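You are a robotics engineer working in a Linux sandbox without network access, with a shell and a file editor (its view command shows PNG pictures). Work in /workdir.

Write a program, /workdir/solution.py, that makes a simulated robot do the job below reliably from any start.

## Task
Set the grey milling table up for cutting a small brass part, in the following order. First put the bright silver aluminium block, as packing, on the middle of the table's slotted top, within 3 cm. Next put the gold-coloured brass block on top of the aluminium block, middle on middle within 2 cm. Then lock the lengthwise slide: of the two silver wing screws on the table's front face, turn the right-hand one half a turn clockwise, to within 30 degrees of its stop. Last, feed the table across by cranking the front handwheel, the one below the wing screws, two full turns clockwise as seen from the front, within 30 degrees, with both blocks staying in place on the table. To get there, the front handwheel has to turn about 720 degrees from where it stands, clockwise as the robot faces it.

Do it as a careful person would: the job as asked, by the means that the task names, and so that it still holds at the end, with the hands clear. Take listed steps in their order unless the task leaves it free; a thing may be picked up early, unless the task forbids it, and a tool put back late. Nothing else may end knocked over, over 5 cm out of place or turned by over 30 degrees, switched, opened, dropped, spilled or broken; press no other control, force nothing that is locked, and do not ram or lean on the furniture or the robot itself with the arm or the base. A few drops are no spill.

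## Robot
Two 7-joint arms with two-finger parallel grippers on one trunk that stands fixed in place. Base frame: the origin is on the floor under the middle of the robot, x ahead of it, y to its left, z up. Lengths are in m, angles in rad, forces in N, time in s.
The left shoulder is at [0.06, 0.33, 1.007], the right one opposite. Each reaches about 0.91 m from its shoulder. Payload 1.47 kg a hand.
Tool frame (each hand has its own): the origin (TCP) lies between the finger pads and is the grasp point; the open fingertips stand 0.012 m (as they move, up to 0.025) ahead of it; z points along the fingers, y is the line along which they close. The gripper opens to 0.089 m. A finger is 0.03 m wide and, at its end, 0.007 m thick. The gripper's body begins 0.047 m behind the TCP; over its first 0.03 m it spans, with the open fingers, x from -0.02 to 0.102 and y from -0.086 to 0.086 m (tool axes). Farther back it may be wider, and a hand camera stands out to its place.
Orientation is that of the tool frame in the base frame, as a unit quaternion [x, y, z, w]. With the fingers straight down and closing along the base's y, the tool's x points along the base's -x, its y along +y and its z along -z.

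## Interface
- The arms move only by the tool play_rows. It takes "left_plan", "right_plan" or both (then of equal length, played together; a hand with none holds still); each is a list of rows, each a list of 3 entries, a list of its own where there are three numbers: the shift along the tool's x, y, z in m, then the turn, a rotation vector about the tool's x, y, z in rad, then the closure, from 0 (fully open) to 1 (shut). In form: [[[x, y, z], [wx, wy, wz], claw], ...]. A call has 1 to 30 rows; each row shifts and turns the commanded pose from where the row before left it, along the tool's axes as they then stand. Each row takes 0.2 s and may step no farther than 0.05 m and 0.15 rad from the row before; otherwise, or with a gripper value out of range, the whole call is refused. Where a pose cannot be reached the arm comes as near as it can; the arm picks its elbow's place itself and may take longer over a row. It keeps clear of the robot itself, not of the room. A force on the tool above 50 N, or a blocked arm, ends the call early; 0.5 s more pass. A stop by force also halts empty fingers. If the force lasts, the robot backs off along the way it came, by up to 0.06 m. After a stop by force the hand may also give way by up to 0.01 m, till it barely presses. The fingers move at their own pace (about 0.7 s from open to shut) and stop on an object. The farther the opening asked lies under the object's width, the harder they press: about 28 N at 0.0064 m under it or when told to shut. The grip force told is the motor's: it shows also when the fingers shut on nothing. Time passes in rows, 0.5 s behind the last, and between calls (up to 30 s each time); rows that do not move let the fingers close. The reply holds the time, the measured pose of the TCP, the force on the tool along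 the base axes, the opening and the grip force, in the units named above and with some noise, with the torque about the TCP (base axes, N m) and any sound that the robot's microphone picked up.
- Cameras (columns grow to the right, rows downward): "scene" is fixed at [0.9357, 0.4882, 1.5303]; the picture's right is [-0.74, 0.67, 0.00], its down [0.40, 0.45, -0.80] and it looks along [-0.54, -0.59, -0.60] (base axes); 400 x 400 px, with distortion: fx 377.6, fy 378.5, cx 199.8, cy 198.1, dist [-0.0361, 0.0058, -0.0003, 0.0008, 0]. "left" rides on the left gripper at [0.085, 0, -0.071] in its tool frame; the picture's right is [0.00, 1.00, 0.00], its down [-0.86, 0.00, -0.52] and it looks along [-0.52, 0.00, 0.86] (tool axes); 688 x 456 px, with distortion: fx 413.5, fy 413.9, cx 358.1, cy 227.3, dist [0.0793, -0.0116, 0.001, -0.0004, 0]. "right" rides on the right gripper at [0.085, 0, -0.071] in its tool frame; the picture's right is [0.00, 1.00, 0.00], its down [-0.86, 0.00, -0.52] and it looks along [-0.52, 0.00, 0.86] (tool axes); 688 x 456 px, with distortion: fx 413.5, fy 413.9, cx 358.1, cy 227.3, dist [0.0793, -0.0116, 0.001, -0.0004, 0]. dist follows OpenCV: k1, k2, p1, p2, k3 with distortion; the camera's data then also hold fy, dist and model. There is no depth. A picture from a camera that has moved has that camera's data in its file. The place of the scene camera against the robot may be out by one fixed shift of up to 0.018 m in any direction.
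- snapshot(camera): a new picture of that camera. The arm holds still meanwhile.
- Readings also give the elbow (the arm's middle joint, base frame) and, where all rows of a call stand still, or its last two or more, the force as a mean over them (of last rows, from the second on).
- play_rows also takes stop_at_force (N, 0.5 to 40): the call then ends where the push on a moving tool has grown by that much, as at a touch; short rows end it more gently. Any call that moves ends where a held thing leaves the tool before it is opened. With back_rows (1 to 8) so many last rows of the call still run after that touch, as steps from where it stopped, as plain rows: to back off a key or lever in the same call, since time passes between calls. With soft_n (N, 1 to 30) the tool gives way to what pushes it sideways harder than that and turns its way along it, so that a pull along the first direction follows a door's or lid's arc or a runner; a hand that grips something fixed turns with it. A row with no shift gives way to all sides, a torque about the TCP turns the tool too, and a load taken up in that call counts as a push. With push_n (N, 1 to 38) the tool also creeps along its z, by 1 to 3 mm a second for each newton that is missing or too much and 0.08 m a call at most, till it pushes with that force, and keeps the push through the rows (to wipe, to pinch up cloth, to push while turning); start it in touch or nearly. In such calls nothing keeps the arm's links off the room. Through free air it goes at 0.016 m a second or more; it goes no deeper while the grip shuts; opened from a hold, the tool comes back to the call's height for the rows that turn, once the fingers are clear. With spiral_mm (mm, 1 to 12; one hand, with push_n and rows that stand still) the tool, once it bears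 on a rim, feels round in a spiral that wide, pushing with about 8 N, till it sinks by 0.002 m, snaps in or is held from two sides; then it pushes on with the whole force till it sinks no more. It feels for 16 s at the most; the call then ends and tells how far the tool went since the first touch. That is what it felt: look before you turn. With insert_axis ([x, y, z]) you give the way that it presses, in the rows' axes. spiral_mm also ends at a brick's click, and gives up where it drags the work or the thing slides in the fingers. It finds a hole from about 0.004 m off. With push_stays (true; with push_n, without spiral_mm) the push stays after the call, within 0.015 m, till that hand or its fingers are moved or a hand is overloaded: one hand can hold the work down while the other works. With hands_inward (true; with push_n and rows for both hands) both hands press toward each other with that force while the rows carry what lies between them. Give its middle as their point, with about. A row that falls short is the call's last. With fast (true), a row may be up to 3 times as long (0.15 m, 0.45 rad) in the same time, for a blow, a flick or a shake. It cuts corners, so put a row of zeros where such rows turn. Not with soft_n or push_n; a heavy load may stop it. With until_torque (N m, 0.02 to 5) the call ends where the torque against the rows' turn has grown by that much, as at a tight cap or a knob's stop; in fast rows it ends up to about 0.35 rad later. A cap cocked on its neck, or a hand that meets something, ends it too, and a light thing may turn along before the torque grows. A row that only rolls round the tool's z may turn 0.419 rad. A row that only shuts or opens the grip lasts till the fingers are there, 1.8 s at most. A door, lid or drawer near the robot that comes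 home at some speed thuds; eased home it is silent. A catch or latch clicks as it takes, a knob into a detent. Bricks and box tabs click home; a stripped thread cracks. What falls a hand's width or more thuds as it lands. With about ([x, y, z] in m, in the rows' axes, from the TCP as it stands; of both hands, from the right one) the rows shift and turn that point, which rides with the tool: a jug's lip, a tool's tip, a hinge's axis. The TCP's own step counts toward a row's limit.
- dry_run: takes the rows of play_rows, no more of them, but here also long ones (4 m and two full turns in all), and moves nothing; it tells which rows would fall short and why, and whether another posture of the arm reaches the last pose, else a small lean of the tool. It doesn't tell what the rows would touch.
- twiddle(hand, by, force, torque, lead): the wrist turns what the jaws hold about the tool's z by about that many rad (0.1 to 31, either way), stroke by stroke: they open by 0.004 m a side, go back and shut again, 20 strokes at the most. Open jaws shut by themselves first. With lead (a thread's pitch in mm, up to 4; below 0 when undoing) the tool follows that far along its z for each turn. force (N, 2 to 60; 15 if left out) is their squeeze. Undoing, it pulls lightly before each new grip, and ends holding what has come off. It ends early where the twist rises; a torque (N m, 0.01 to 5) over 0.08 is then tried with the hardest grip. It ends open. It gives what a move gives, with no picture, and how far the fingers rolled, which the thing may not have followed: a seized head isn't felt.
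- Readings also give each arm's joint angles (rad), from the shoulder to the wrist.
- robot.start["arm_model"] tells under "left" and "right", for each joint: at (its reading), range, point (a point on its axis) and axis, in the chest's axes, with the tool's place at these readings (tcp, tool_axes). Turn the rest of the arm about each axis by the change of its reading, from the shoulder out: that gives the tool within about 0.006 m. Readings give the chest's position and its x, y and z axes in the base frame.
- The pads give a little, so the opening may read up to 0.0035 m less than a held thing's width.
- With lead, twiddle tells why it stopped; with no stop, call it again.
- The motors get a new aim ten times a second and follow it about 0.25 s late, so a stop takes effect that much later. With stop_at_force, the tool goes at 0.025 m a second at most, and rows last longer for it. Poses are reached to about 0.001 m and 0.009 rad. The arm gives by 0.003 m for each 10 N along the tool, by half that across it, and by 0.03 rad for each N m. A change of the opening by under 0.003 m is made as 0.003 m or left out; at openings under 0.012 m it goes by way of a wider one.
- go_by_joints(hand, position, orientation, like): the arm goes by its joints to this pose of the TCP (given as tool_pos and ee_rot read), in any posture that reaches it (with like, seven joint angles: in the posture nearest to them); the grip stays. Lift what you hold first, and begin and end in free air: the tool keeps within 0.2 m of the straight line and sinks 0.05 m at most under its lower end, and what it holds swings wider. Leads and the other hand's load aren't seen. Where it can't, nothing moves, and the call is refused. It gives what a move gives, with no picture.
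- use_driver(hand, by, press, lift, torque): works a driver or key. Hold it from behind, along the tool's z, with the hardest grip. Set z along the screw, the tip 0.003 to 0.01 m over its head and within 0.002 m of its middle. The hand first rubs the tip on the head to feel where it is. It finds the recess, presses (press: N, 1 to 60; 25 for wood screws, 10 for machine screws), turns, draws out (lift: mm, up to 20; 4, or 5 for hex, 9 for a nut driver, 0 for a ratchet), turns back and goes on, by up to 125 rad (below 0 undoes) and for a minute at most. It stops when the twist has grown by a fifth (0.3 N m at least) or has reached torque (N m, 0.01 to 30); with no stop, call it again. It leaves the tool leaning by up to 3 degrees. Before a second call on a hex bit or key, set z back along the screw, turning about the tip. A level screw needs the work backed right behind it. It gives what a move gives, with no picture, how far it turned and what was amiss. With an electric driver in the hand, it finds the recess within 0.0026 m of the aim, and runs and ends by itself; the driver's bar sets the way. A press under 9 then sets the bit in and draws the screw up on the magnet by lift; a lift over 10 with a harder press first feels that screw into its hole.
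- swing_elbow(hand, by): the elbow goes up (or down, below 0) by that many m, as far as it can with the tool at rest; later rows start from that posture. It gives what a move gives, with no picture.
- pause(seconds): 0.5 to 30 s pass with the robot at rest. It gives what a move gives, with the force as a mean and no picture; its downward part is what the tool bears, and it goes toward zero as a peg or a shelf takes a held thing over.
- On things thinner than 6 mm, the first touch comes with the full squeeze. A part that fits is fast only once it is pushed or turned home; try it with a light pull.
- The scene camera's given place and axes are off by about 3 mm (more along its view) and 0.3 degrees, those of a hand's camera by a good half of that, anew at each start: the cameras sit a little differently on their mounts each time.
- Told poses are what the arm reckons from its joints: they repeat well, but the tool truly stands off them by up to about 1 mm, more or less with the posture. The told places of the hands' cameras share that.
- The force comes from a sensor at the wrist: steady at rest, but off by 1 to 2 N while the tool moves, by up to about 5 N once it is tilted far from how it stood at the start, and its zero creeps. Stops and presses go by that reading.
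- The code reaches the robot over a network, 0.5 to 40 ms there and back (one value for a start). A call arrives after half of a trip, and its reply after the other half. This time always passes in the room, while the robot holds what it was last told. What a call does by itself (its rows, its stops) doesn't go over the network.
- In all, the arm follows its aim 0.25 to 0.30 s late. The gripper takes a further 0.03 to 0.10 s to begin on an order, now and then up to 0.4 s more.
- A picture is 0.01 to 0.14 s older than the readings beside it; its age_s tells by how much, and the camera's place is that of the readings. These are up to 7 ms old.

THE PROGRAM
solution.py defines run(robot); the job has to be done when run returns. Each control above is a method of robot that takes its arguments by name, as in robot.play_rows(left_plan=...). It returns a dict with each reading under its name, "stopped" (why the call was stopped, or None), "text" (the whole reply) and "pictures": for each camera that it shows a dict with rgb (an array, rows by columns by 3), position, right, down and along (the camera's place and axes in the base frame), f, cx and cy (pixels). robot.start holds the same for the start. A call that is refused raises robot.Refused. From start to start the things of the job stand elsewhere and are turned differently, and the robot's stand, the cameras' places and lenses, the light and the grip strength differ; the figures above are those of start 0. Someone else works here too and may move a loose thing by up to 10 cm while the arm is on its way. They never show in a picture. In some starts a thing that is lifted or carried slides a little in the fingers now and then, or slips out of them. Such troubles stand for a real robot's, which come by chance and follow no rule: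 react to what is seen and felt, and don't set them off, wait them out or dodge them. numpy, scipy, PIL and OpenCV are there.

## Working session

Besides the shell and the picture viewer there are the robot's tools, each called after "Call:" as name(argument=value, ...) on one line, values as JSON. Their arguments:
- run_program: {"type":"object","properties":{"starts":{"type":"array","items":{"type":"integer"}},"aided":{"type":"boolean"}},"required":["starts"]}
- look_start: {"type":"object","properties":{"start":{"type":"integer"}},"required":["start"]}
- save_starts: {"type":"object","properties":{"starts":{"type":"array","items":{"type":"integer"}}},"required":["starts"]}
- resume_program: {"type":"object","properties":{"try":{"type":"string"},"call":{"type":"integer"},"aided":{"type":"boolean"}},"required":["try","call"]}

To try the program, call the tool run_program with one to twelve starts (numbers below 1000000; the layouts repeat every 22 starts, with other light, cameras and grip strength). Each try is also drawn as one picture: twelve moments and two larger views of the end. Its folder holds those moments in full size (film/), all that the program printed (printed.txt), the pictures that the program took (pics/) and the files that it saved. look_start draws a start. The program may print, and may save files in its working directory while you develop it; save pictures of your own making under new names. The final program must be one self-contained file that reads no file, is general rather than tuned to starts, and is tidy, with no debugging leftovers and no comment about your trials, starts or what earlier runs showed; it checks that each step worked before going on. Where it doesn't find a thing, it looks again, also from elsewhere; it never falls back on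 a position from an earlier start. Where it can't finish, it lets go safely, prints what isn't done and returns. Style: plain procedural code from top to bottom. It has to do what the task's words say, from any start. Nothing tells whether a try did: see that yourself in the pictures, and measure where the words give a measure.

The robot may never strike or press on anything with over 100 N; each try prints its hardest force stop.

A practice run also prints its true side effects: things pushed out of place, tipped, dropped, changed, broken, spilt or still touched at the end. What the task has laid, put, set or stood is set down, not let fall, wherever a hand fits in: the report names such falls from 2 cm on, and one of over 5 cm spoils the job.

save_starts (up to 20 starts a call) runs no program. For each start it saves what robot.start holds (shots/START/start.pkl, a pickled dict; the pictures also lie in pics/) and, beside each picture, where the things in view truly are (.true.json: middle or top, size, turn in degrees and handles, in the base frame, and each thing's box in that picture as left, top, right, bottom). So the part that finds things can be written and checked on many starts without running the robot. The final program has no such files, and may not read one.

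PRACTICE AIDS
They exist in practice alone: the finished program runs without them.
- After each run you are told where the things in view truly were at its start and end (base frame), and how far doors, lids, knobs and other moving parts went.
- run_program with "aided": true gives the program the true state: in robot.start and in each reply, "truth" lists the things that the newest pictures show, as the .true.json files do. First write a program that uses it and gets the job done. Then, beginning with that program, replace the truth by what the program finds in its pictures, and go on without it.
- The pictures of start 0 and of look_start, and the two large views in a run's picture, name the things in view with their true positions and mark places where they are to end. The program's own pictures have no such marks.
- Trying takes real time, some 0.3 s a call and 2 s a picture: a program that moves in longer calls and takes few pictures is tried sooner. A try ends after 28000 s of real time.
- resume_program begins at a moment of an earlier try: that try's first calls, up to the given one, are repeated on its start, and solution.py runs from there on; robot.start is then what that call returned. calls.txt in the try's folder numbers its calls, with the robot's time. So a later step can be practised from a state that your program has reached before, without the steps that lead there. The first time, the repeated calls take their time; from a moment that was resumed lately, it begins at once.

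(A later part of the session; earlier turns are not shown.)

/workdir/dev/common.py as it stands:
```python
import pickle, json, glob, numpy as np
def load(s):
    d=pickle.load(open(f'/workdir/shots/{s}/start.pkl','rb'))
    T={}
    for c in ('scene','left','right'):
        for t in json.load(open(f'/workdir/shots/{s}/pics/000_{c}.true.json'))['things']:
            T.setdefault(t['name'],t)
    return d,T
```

View /workdir/view/a.png

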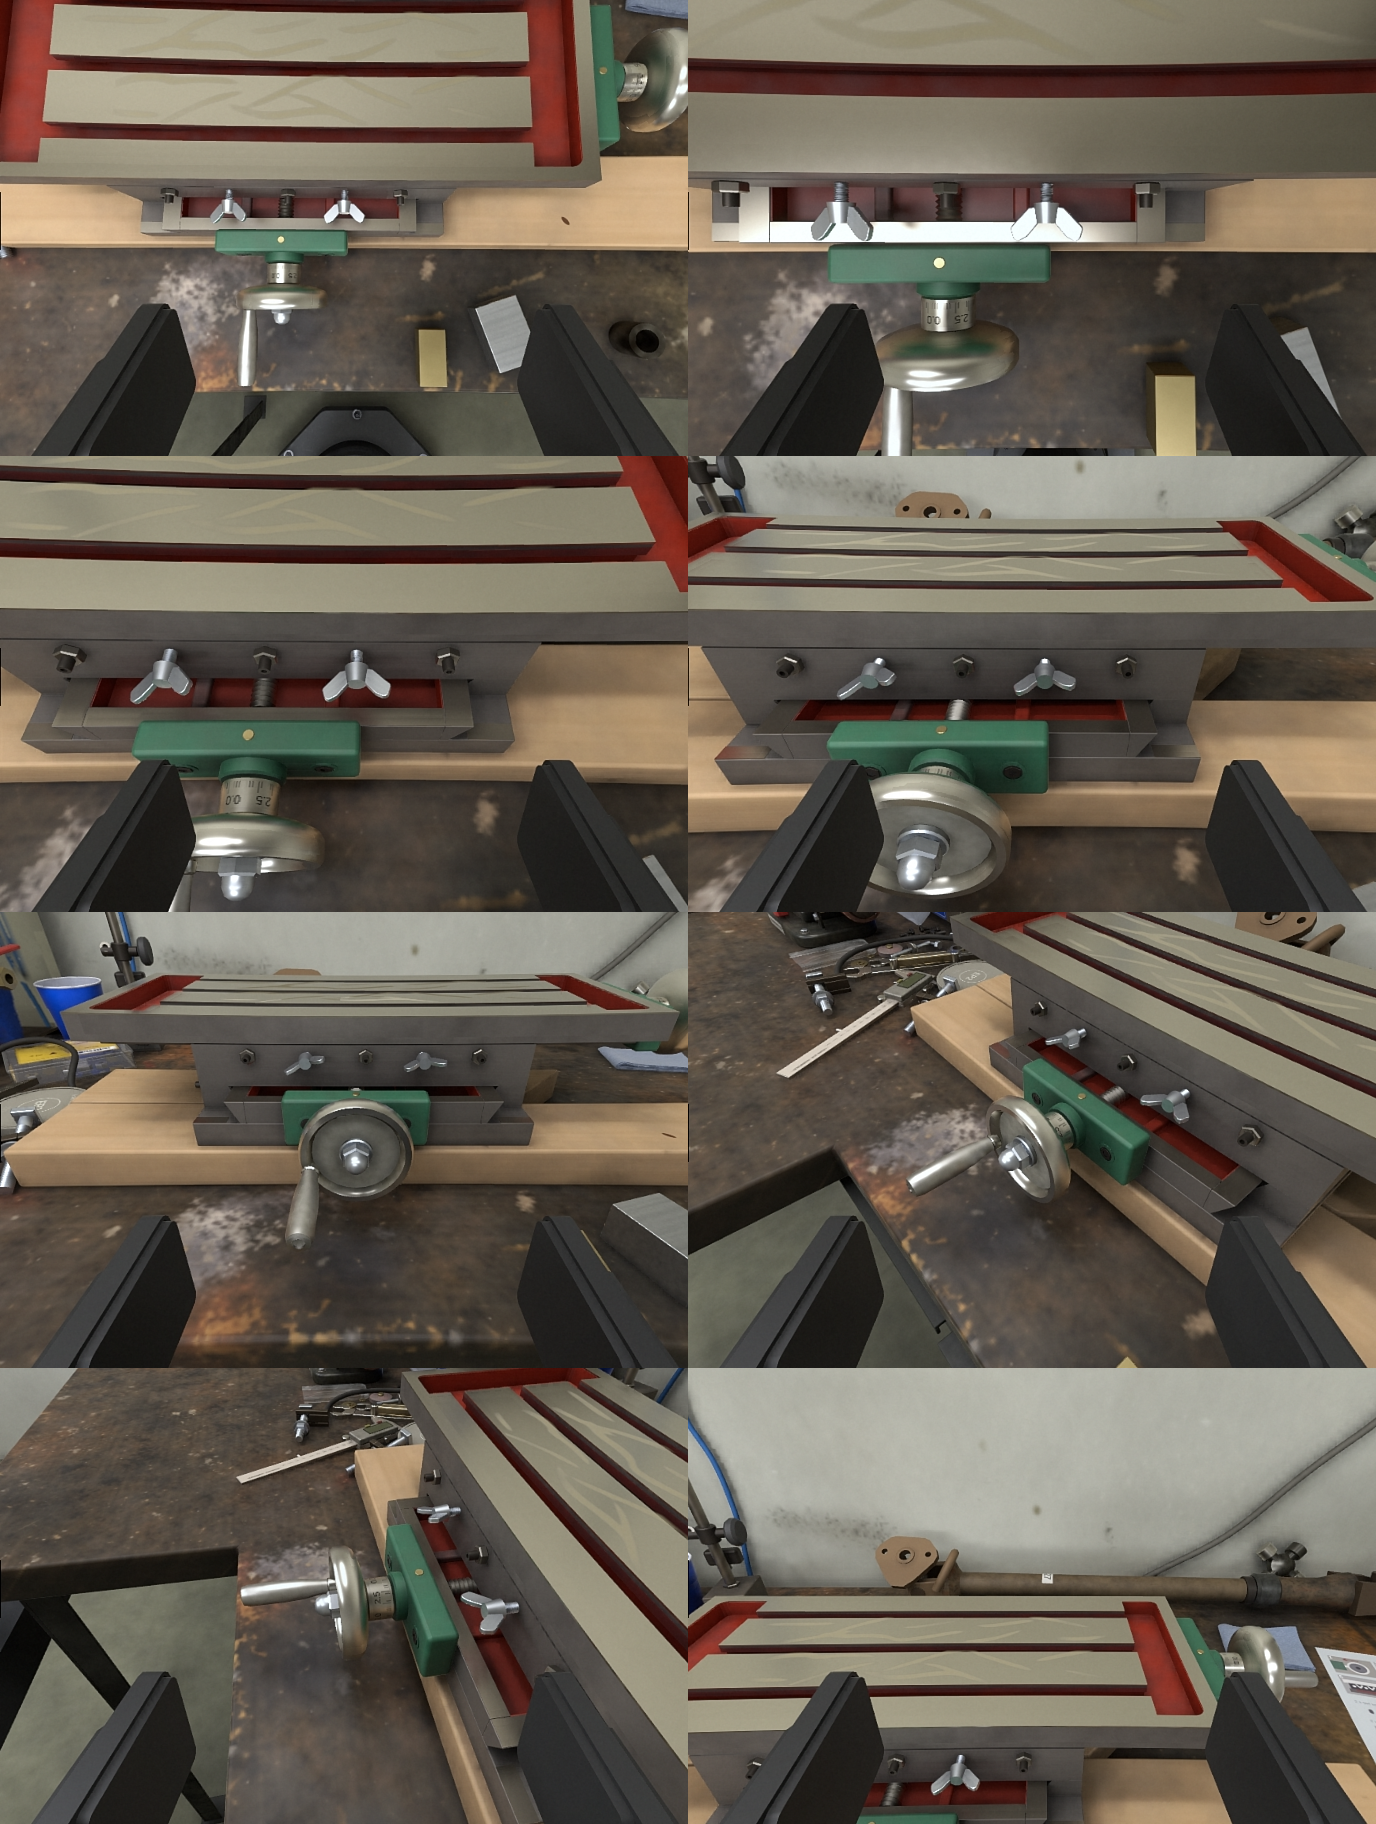

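View /workdir/view/b.png

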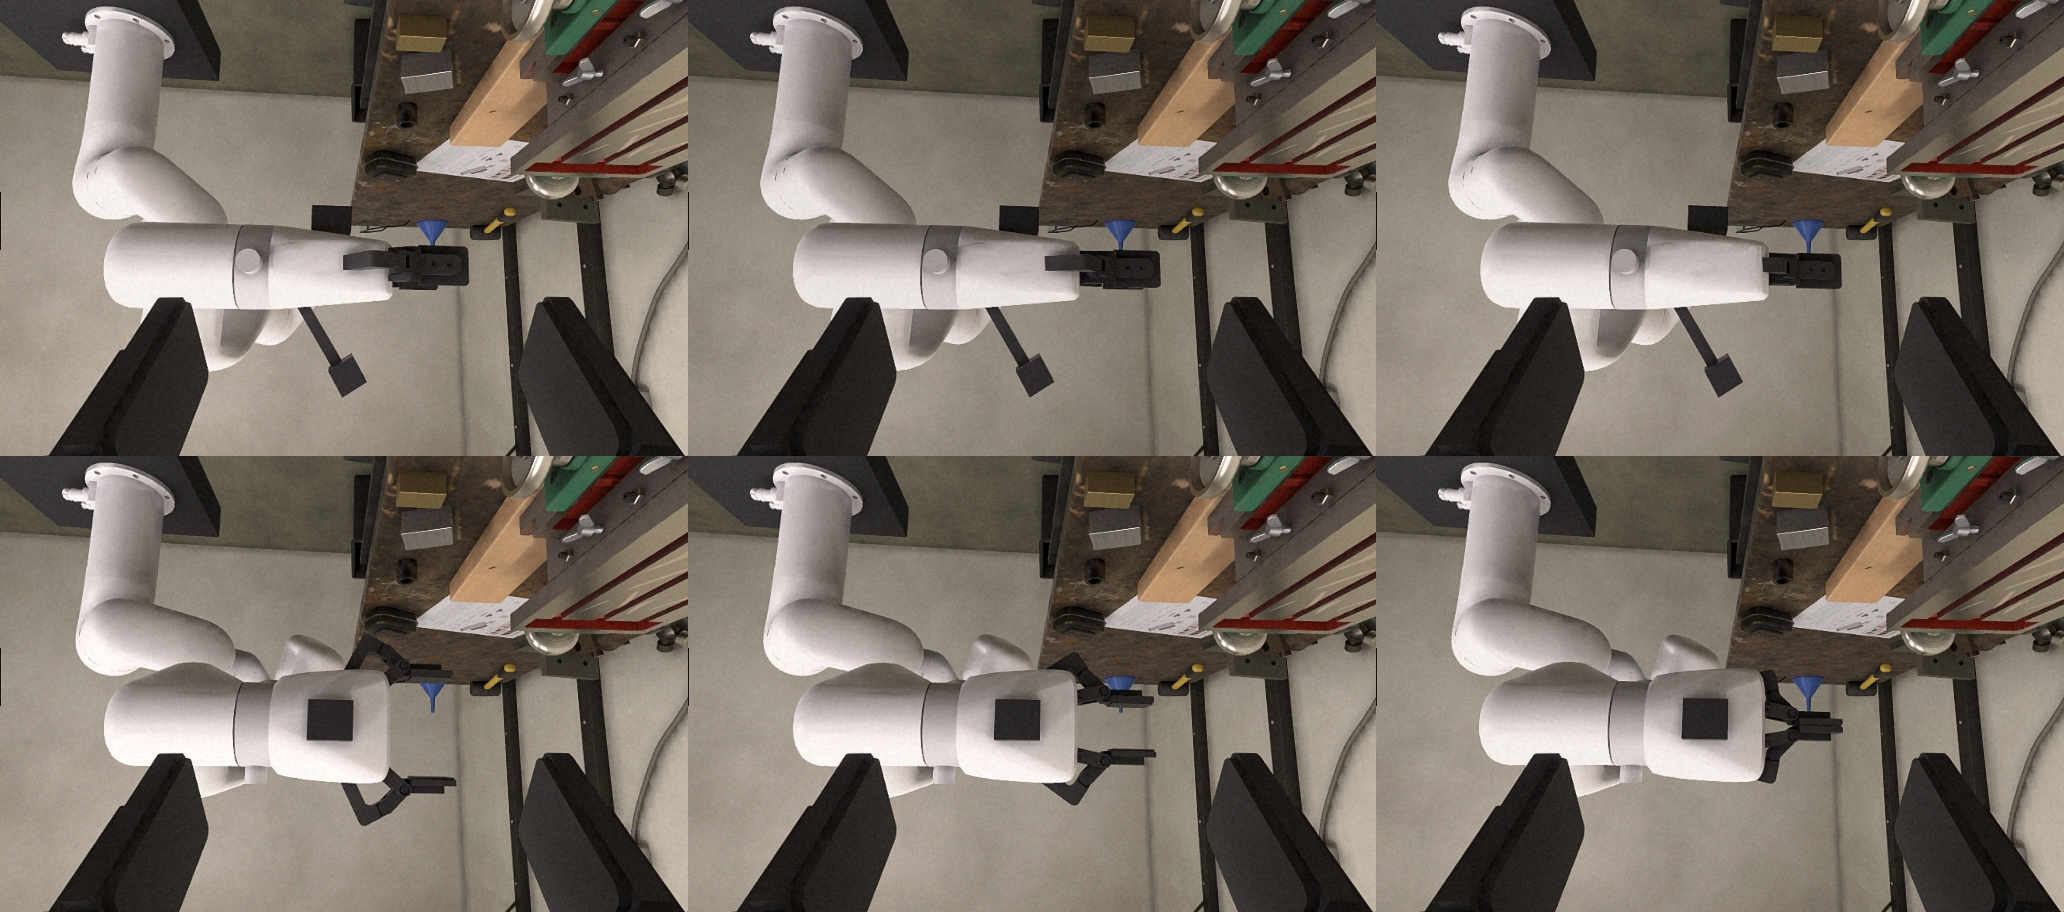

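```bash
cd /workdir; cat >> dev/common.py <<'E'
import cv2
from PIL import Image
def loadpic(path):
    p=json.load(open(path.replace('.png','.json')))
    p={k:(np.array(v) if isinstance(v,list) else v) for k,v in p.items()}
    p['rgb']=np.array(Image.open(path).convert('RGB')); return p
def project(pic,P):
    P=np.asarray(P,float); d=P-pic['position']
    z=d@pic['along']; x=d@pic['right']/z; y=d@pic['down']/z
    k1,k2,p1,p2,k3=pic['dist']; r2=x*x+y*y; s=1+r2*(k1+r2*(k2+r2*k3))
    u=x*s+2*p1*x*y+p2*(r2+2*x*x); v=y*s+p1*(r2+2*y*y)+2*p2*x*y
    return np.stack([pic['f']*u+pic['cx'],pic['fy']*v+pic['cy']],-1)
def ortho(pic,o,eu,ev,ur,vr,res,grid=0.01):
    us=np.arange(ur[0],ur[1],res*np.sign(ur[1]-ur[0])); vs=np.arange(vr[0],vr[1],res*np.sign(vr[1]-vr[0]))
    P=np.array(o)+us[None,:,None]*np.array(eu)+vs[:,None,None]*np.array(ev)
    uv=project(pic,P).astype(np.float32)
    im=cv2.remap(pic['rgb'],uv[...,0],uv[...,1],cv2.INTER_CUBIC)
    if grid:
        ov=im.copy()
        for k in range(int(np.ceil(min(ur)/grid)),int(max(ur)/grid)+1):
            c=int(round(abs(k*grid-ur[0])/res)); cv2.line(ov,(c,0),(c,len(vs)),(0,255,255),1)
        for k in range(int(np.ceil(min(vr)/grid)),int(max(vr)/grid)+1):
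            c=int(round(abs(k*grid-vr[0])/res)); cv2.line(ov,(0,c),(len(us),c),(0,255,255),1)
        im=cv2.addWeighted(im,0.75,ov,0.25,0)
        for k in range(int(np.ceil(min(ur)/grid)),int(max(ur)/grid)+1):
            c=int(round(abs(k*grid-ur[0])/res)); cv2.putText(im,f'{k*grid*1000:.0f}',(c+1,10),0,0.33,(255,255,0),1)
        for k in range(int(np.ceil(min(vr)/grid)),int(max(vr)/grid)+1):
            c=int(round(abs(k*grid-vr[0])/res)); cv2.putText(im,f'{k*grid*1000:.0f}',(1,c-1),0,0.33,(255,255,0),1)
    return im
def save(ims,path,n=1):
    w=max(i.shape[1] for i in ims); h=max(i.shape[0] for i in ims)
    W=np.zeros((h*((len(ims)+n-1)//n),w*n,3),np.uint8)
    for i,im in enumerate(ims):
        if im.ndim==2: im=np.repeat(im[...,None],3,2)
        W[(i//n)*h:(i//n)*h+im.shape[0],(i%n)*w:(i%n)*w+im.shape[1]]=im
    Image.fromarray(W).save(path)
E
python3 - <<'E'
import sys; sys.path.insert(0,'dev')
from common import *
D='runs/004_start0/pics/'
ims=[]
for n in ('026','035','040','043','046'):
    p=loadpic(D+n+'_left.png'); p['rgb']=(255*(p['rgb']/255.)**0.6).astype(np.uint8)
    ims.append(ortho(p,[0.5,-0.05,1.15],[1,0,0],[0,0,1],(-0.17,0.04),(0.115,-0.095),0.00035))
save(ims,'view/a.png',3)
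E
```

```text
(no output)
```

View /workdir/view/a.png

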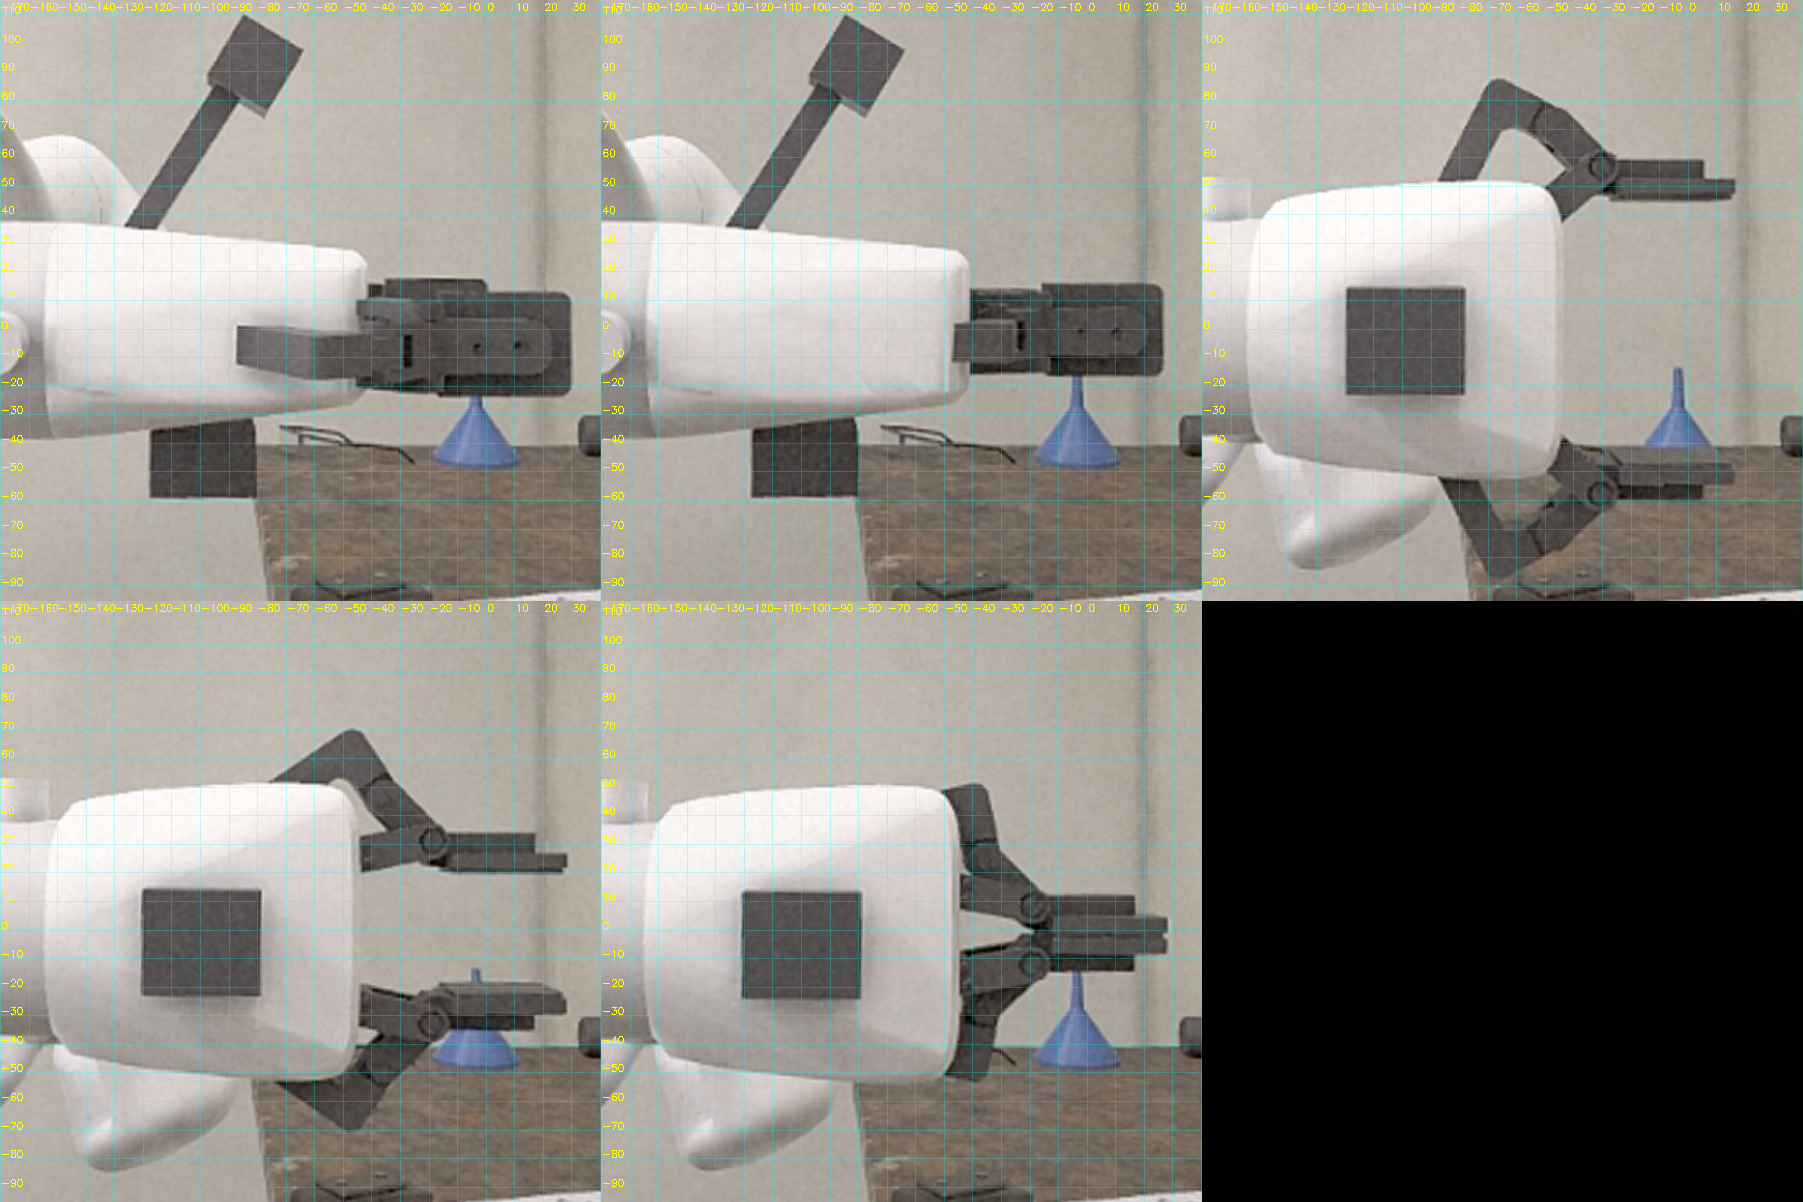

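```bash
cd /workdir; python3 - <<'E'
import sys; sys.path.insert(0,'dev')
from common import *
D='runs/004_start0/pics/'; E='runs/003_start0/pics/'
ims=[]
p=loadpic(D+'005_right.png'); ims.append(ortho(p,[0,0,1.012],[0,1,0],[1,0,0],(0.27,-0.2),(0.81,0.62),0.0003))
p=loadpic(E+'003_right.png'); ims.append(ortho(p,[0,0,1.012],[0,1,0],[1,0,0],(0.27,-0.2),(0.81,0.62),0.0003))
save(ims,'view/a.png',1)
ims=[]
for f in (D+'007',D+'010',D+'012',E+'006',D+'019',D+'017'):
    p=loadpic(f+'_right.png'); ims.append(ortho(p,[0,0,0.981],[0,1,0],[1,0,0],(0.035,-0.015),(0.64,0.59),0.0001,0.005))
save(ims,'view/b.png',3)
E
```

```text
(no output)
```

View /workdir/view/a.png

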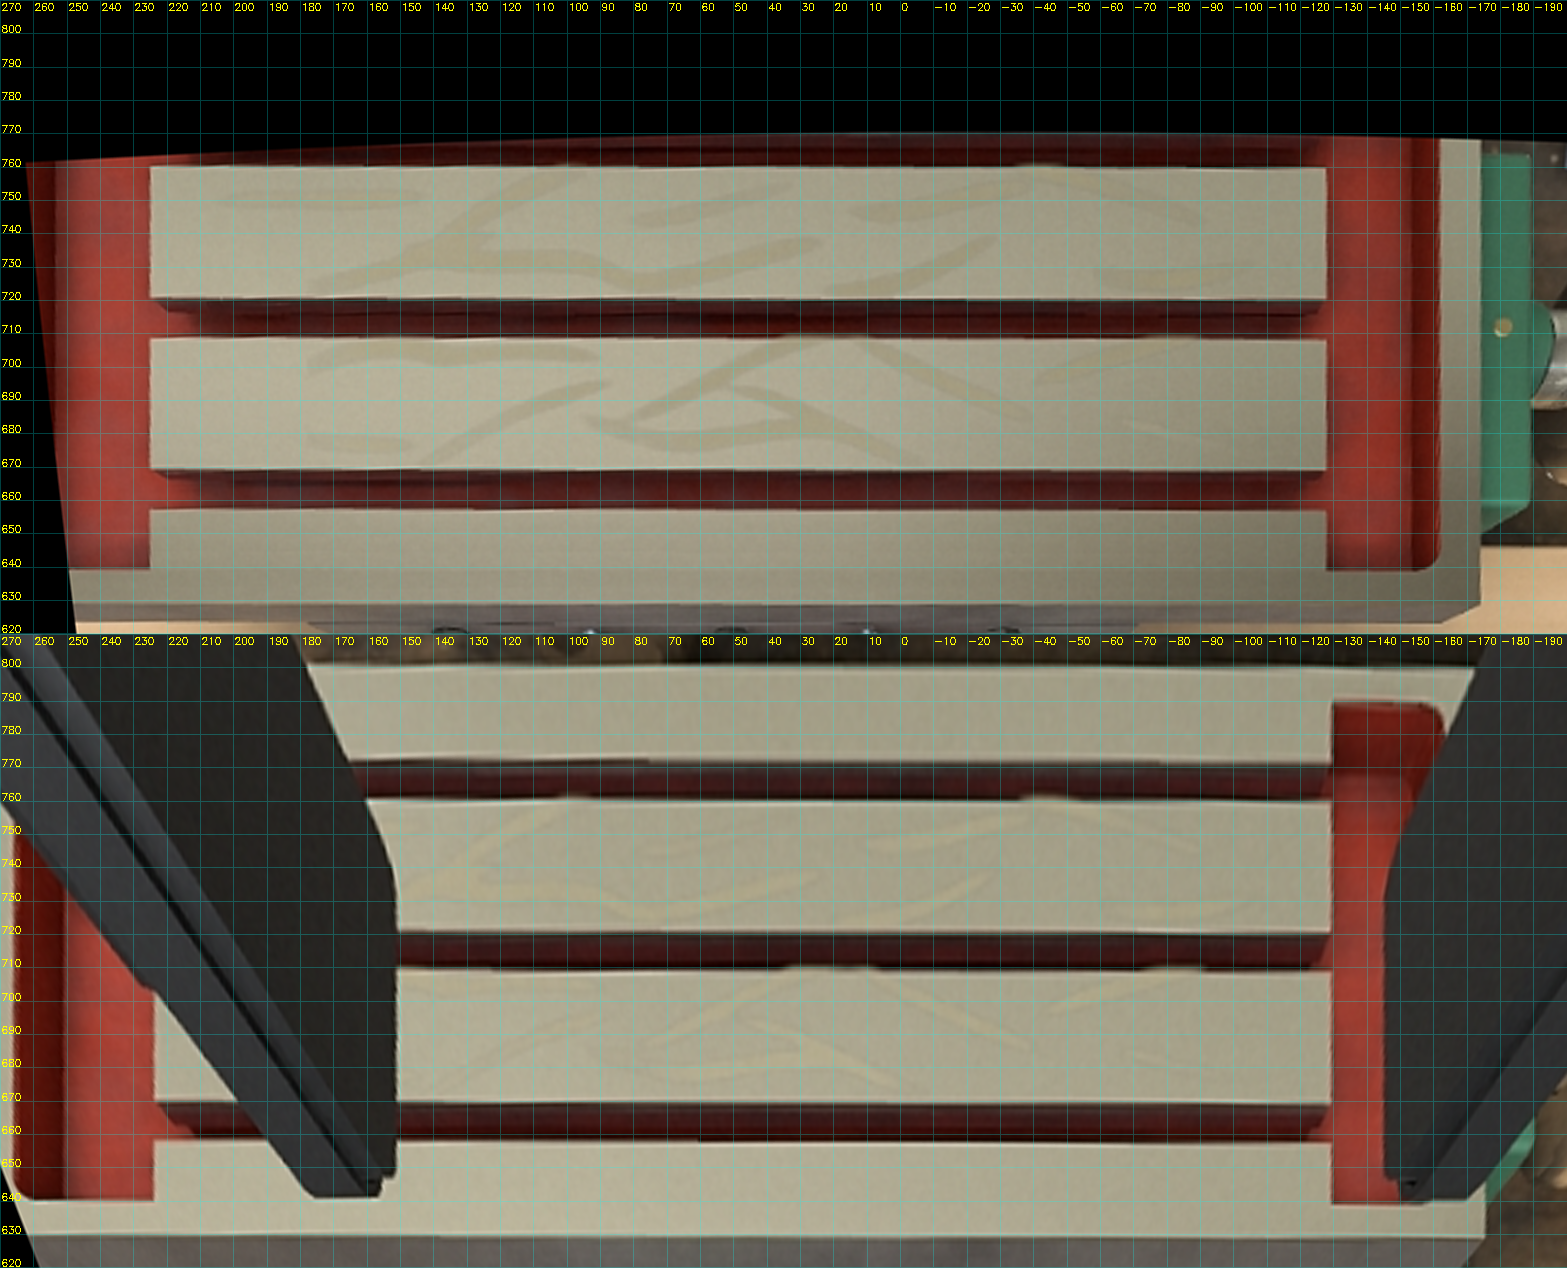

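View /workdir/view/b.png

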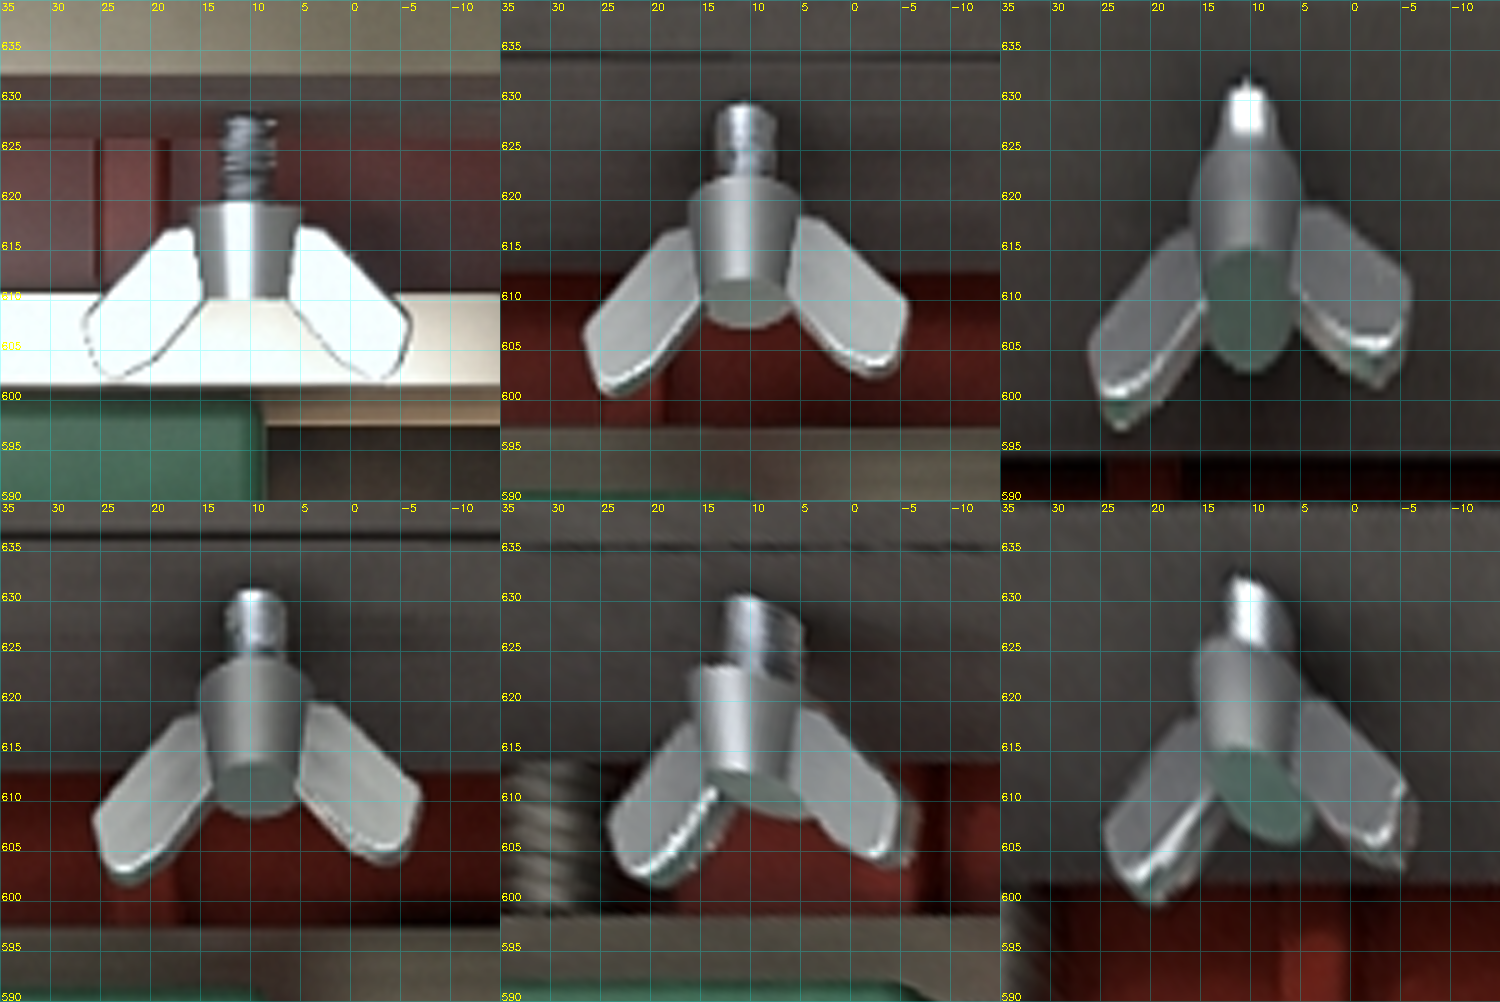

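```bash
cd /workdir; python3 - <<'E'
import sys; sys.path.insert(0,'dev')
from common import *
D='runs/004_start0/pics/'; E='runs/003_start0/pics/'
ims=[]
p=loadpic(D+'014_right.png'); p['rgb']=(255*(p['rgb']/255.)**0.7).astype(np.uint8)
ims.append(ortho(p,[0.629,0,0],[0,1,0],[0,0,1],(0.2,-0.08),(1.02,0.94),0.0002))
ims.append(ortho(p,[0.581,0,0],[0,1,0],[0,0,1],(0.2,-0.08),(0.98,0.90),0.0002))
ims.append(ortho(p,[0.54,0,0],[0,1,0],[0,0,1],(0.2,-0.08),(0.99,0.90),0.0002))
save(ims,'view/a.png',1)
ims=[]
p=loadpic(D+'005_right.png')
for z in (0.96,0.946,0.934):
    ims.append(ortho(p,[0,0,z],[0,1,0],[1,0,0],(0.13,-0.0),(0.63,0.44),0.00025))
p=loadpic(E+'003_right.png')
for z in (0.96,0.946,0.934):
    ims.append(ortho(p,[0,0,z],[0,1,0],[1,0,0],(0.13,-0.0),(0.63,0.44),0.00025))
save(ims,'view/b.png',3)
E
```

```text
(no output)
```

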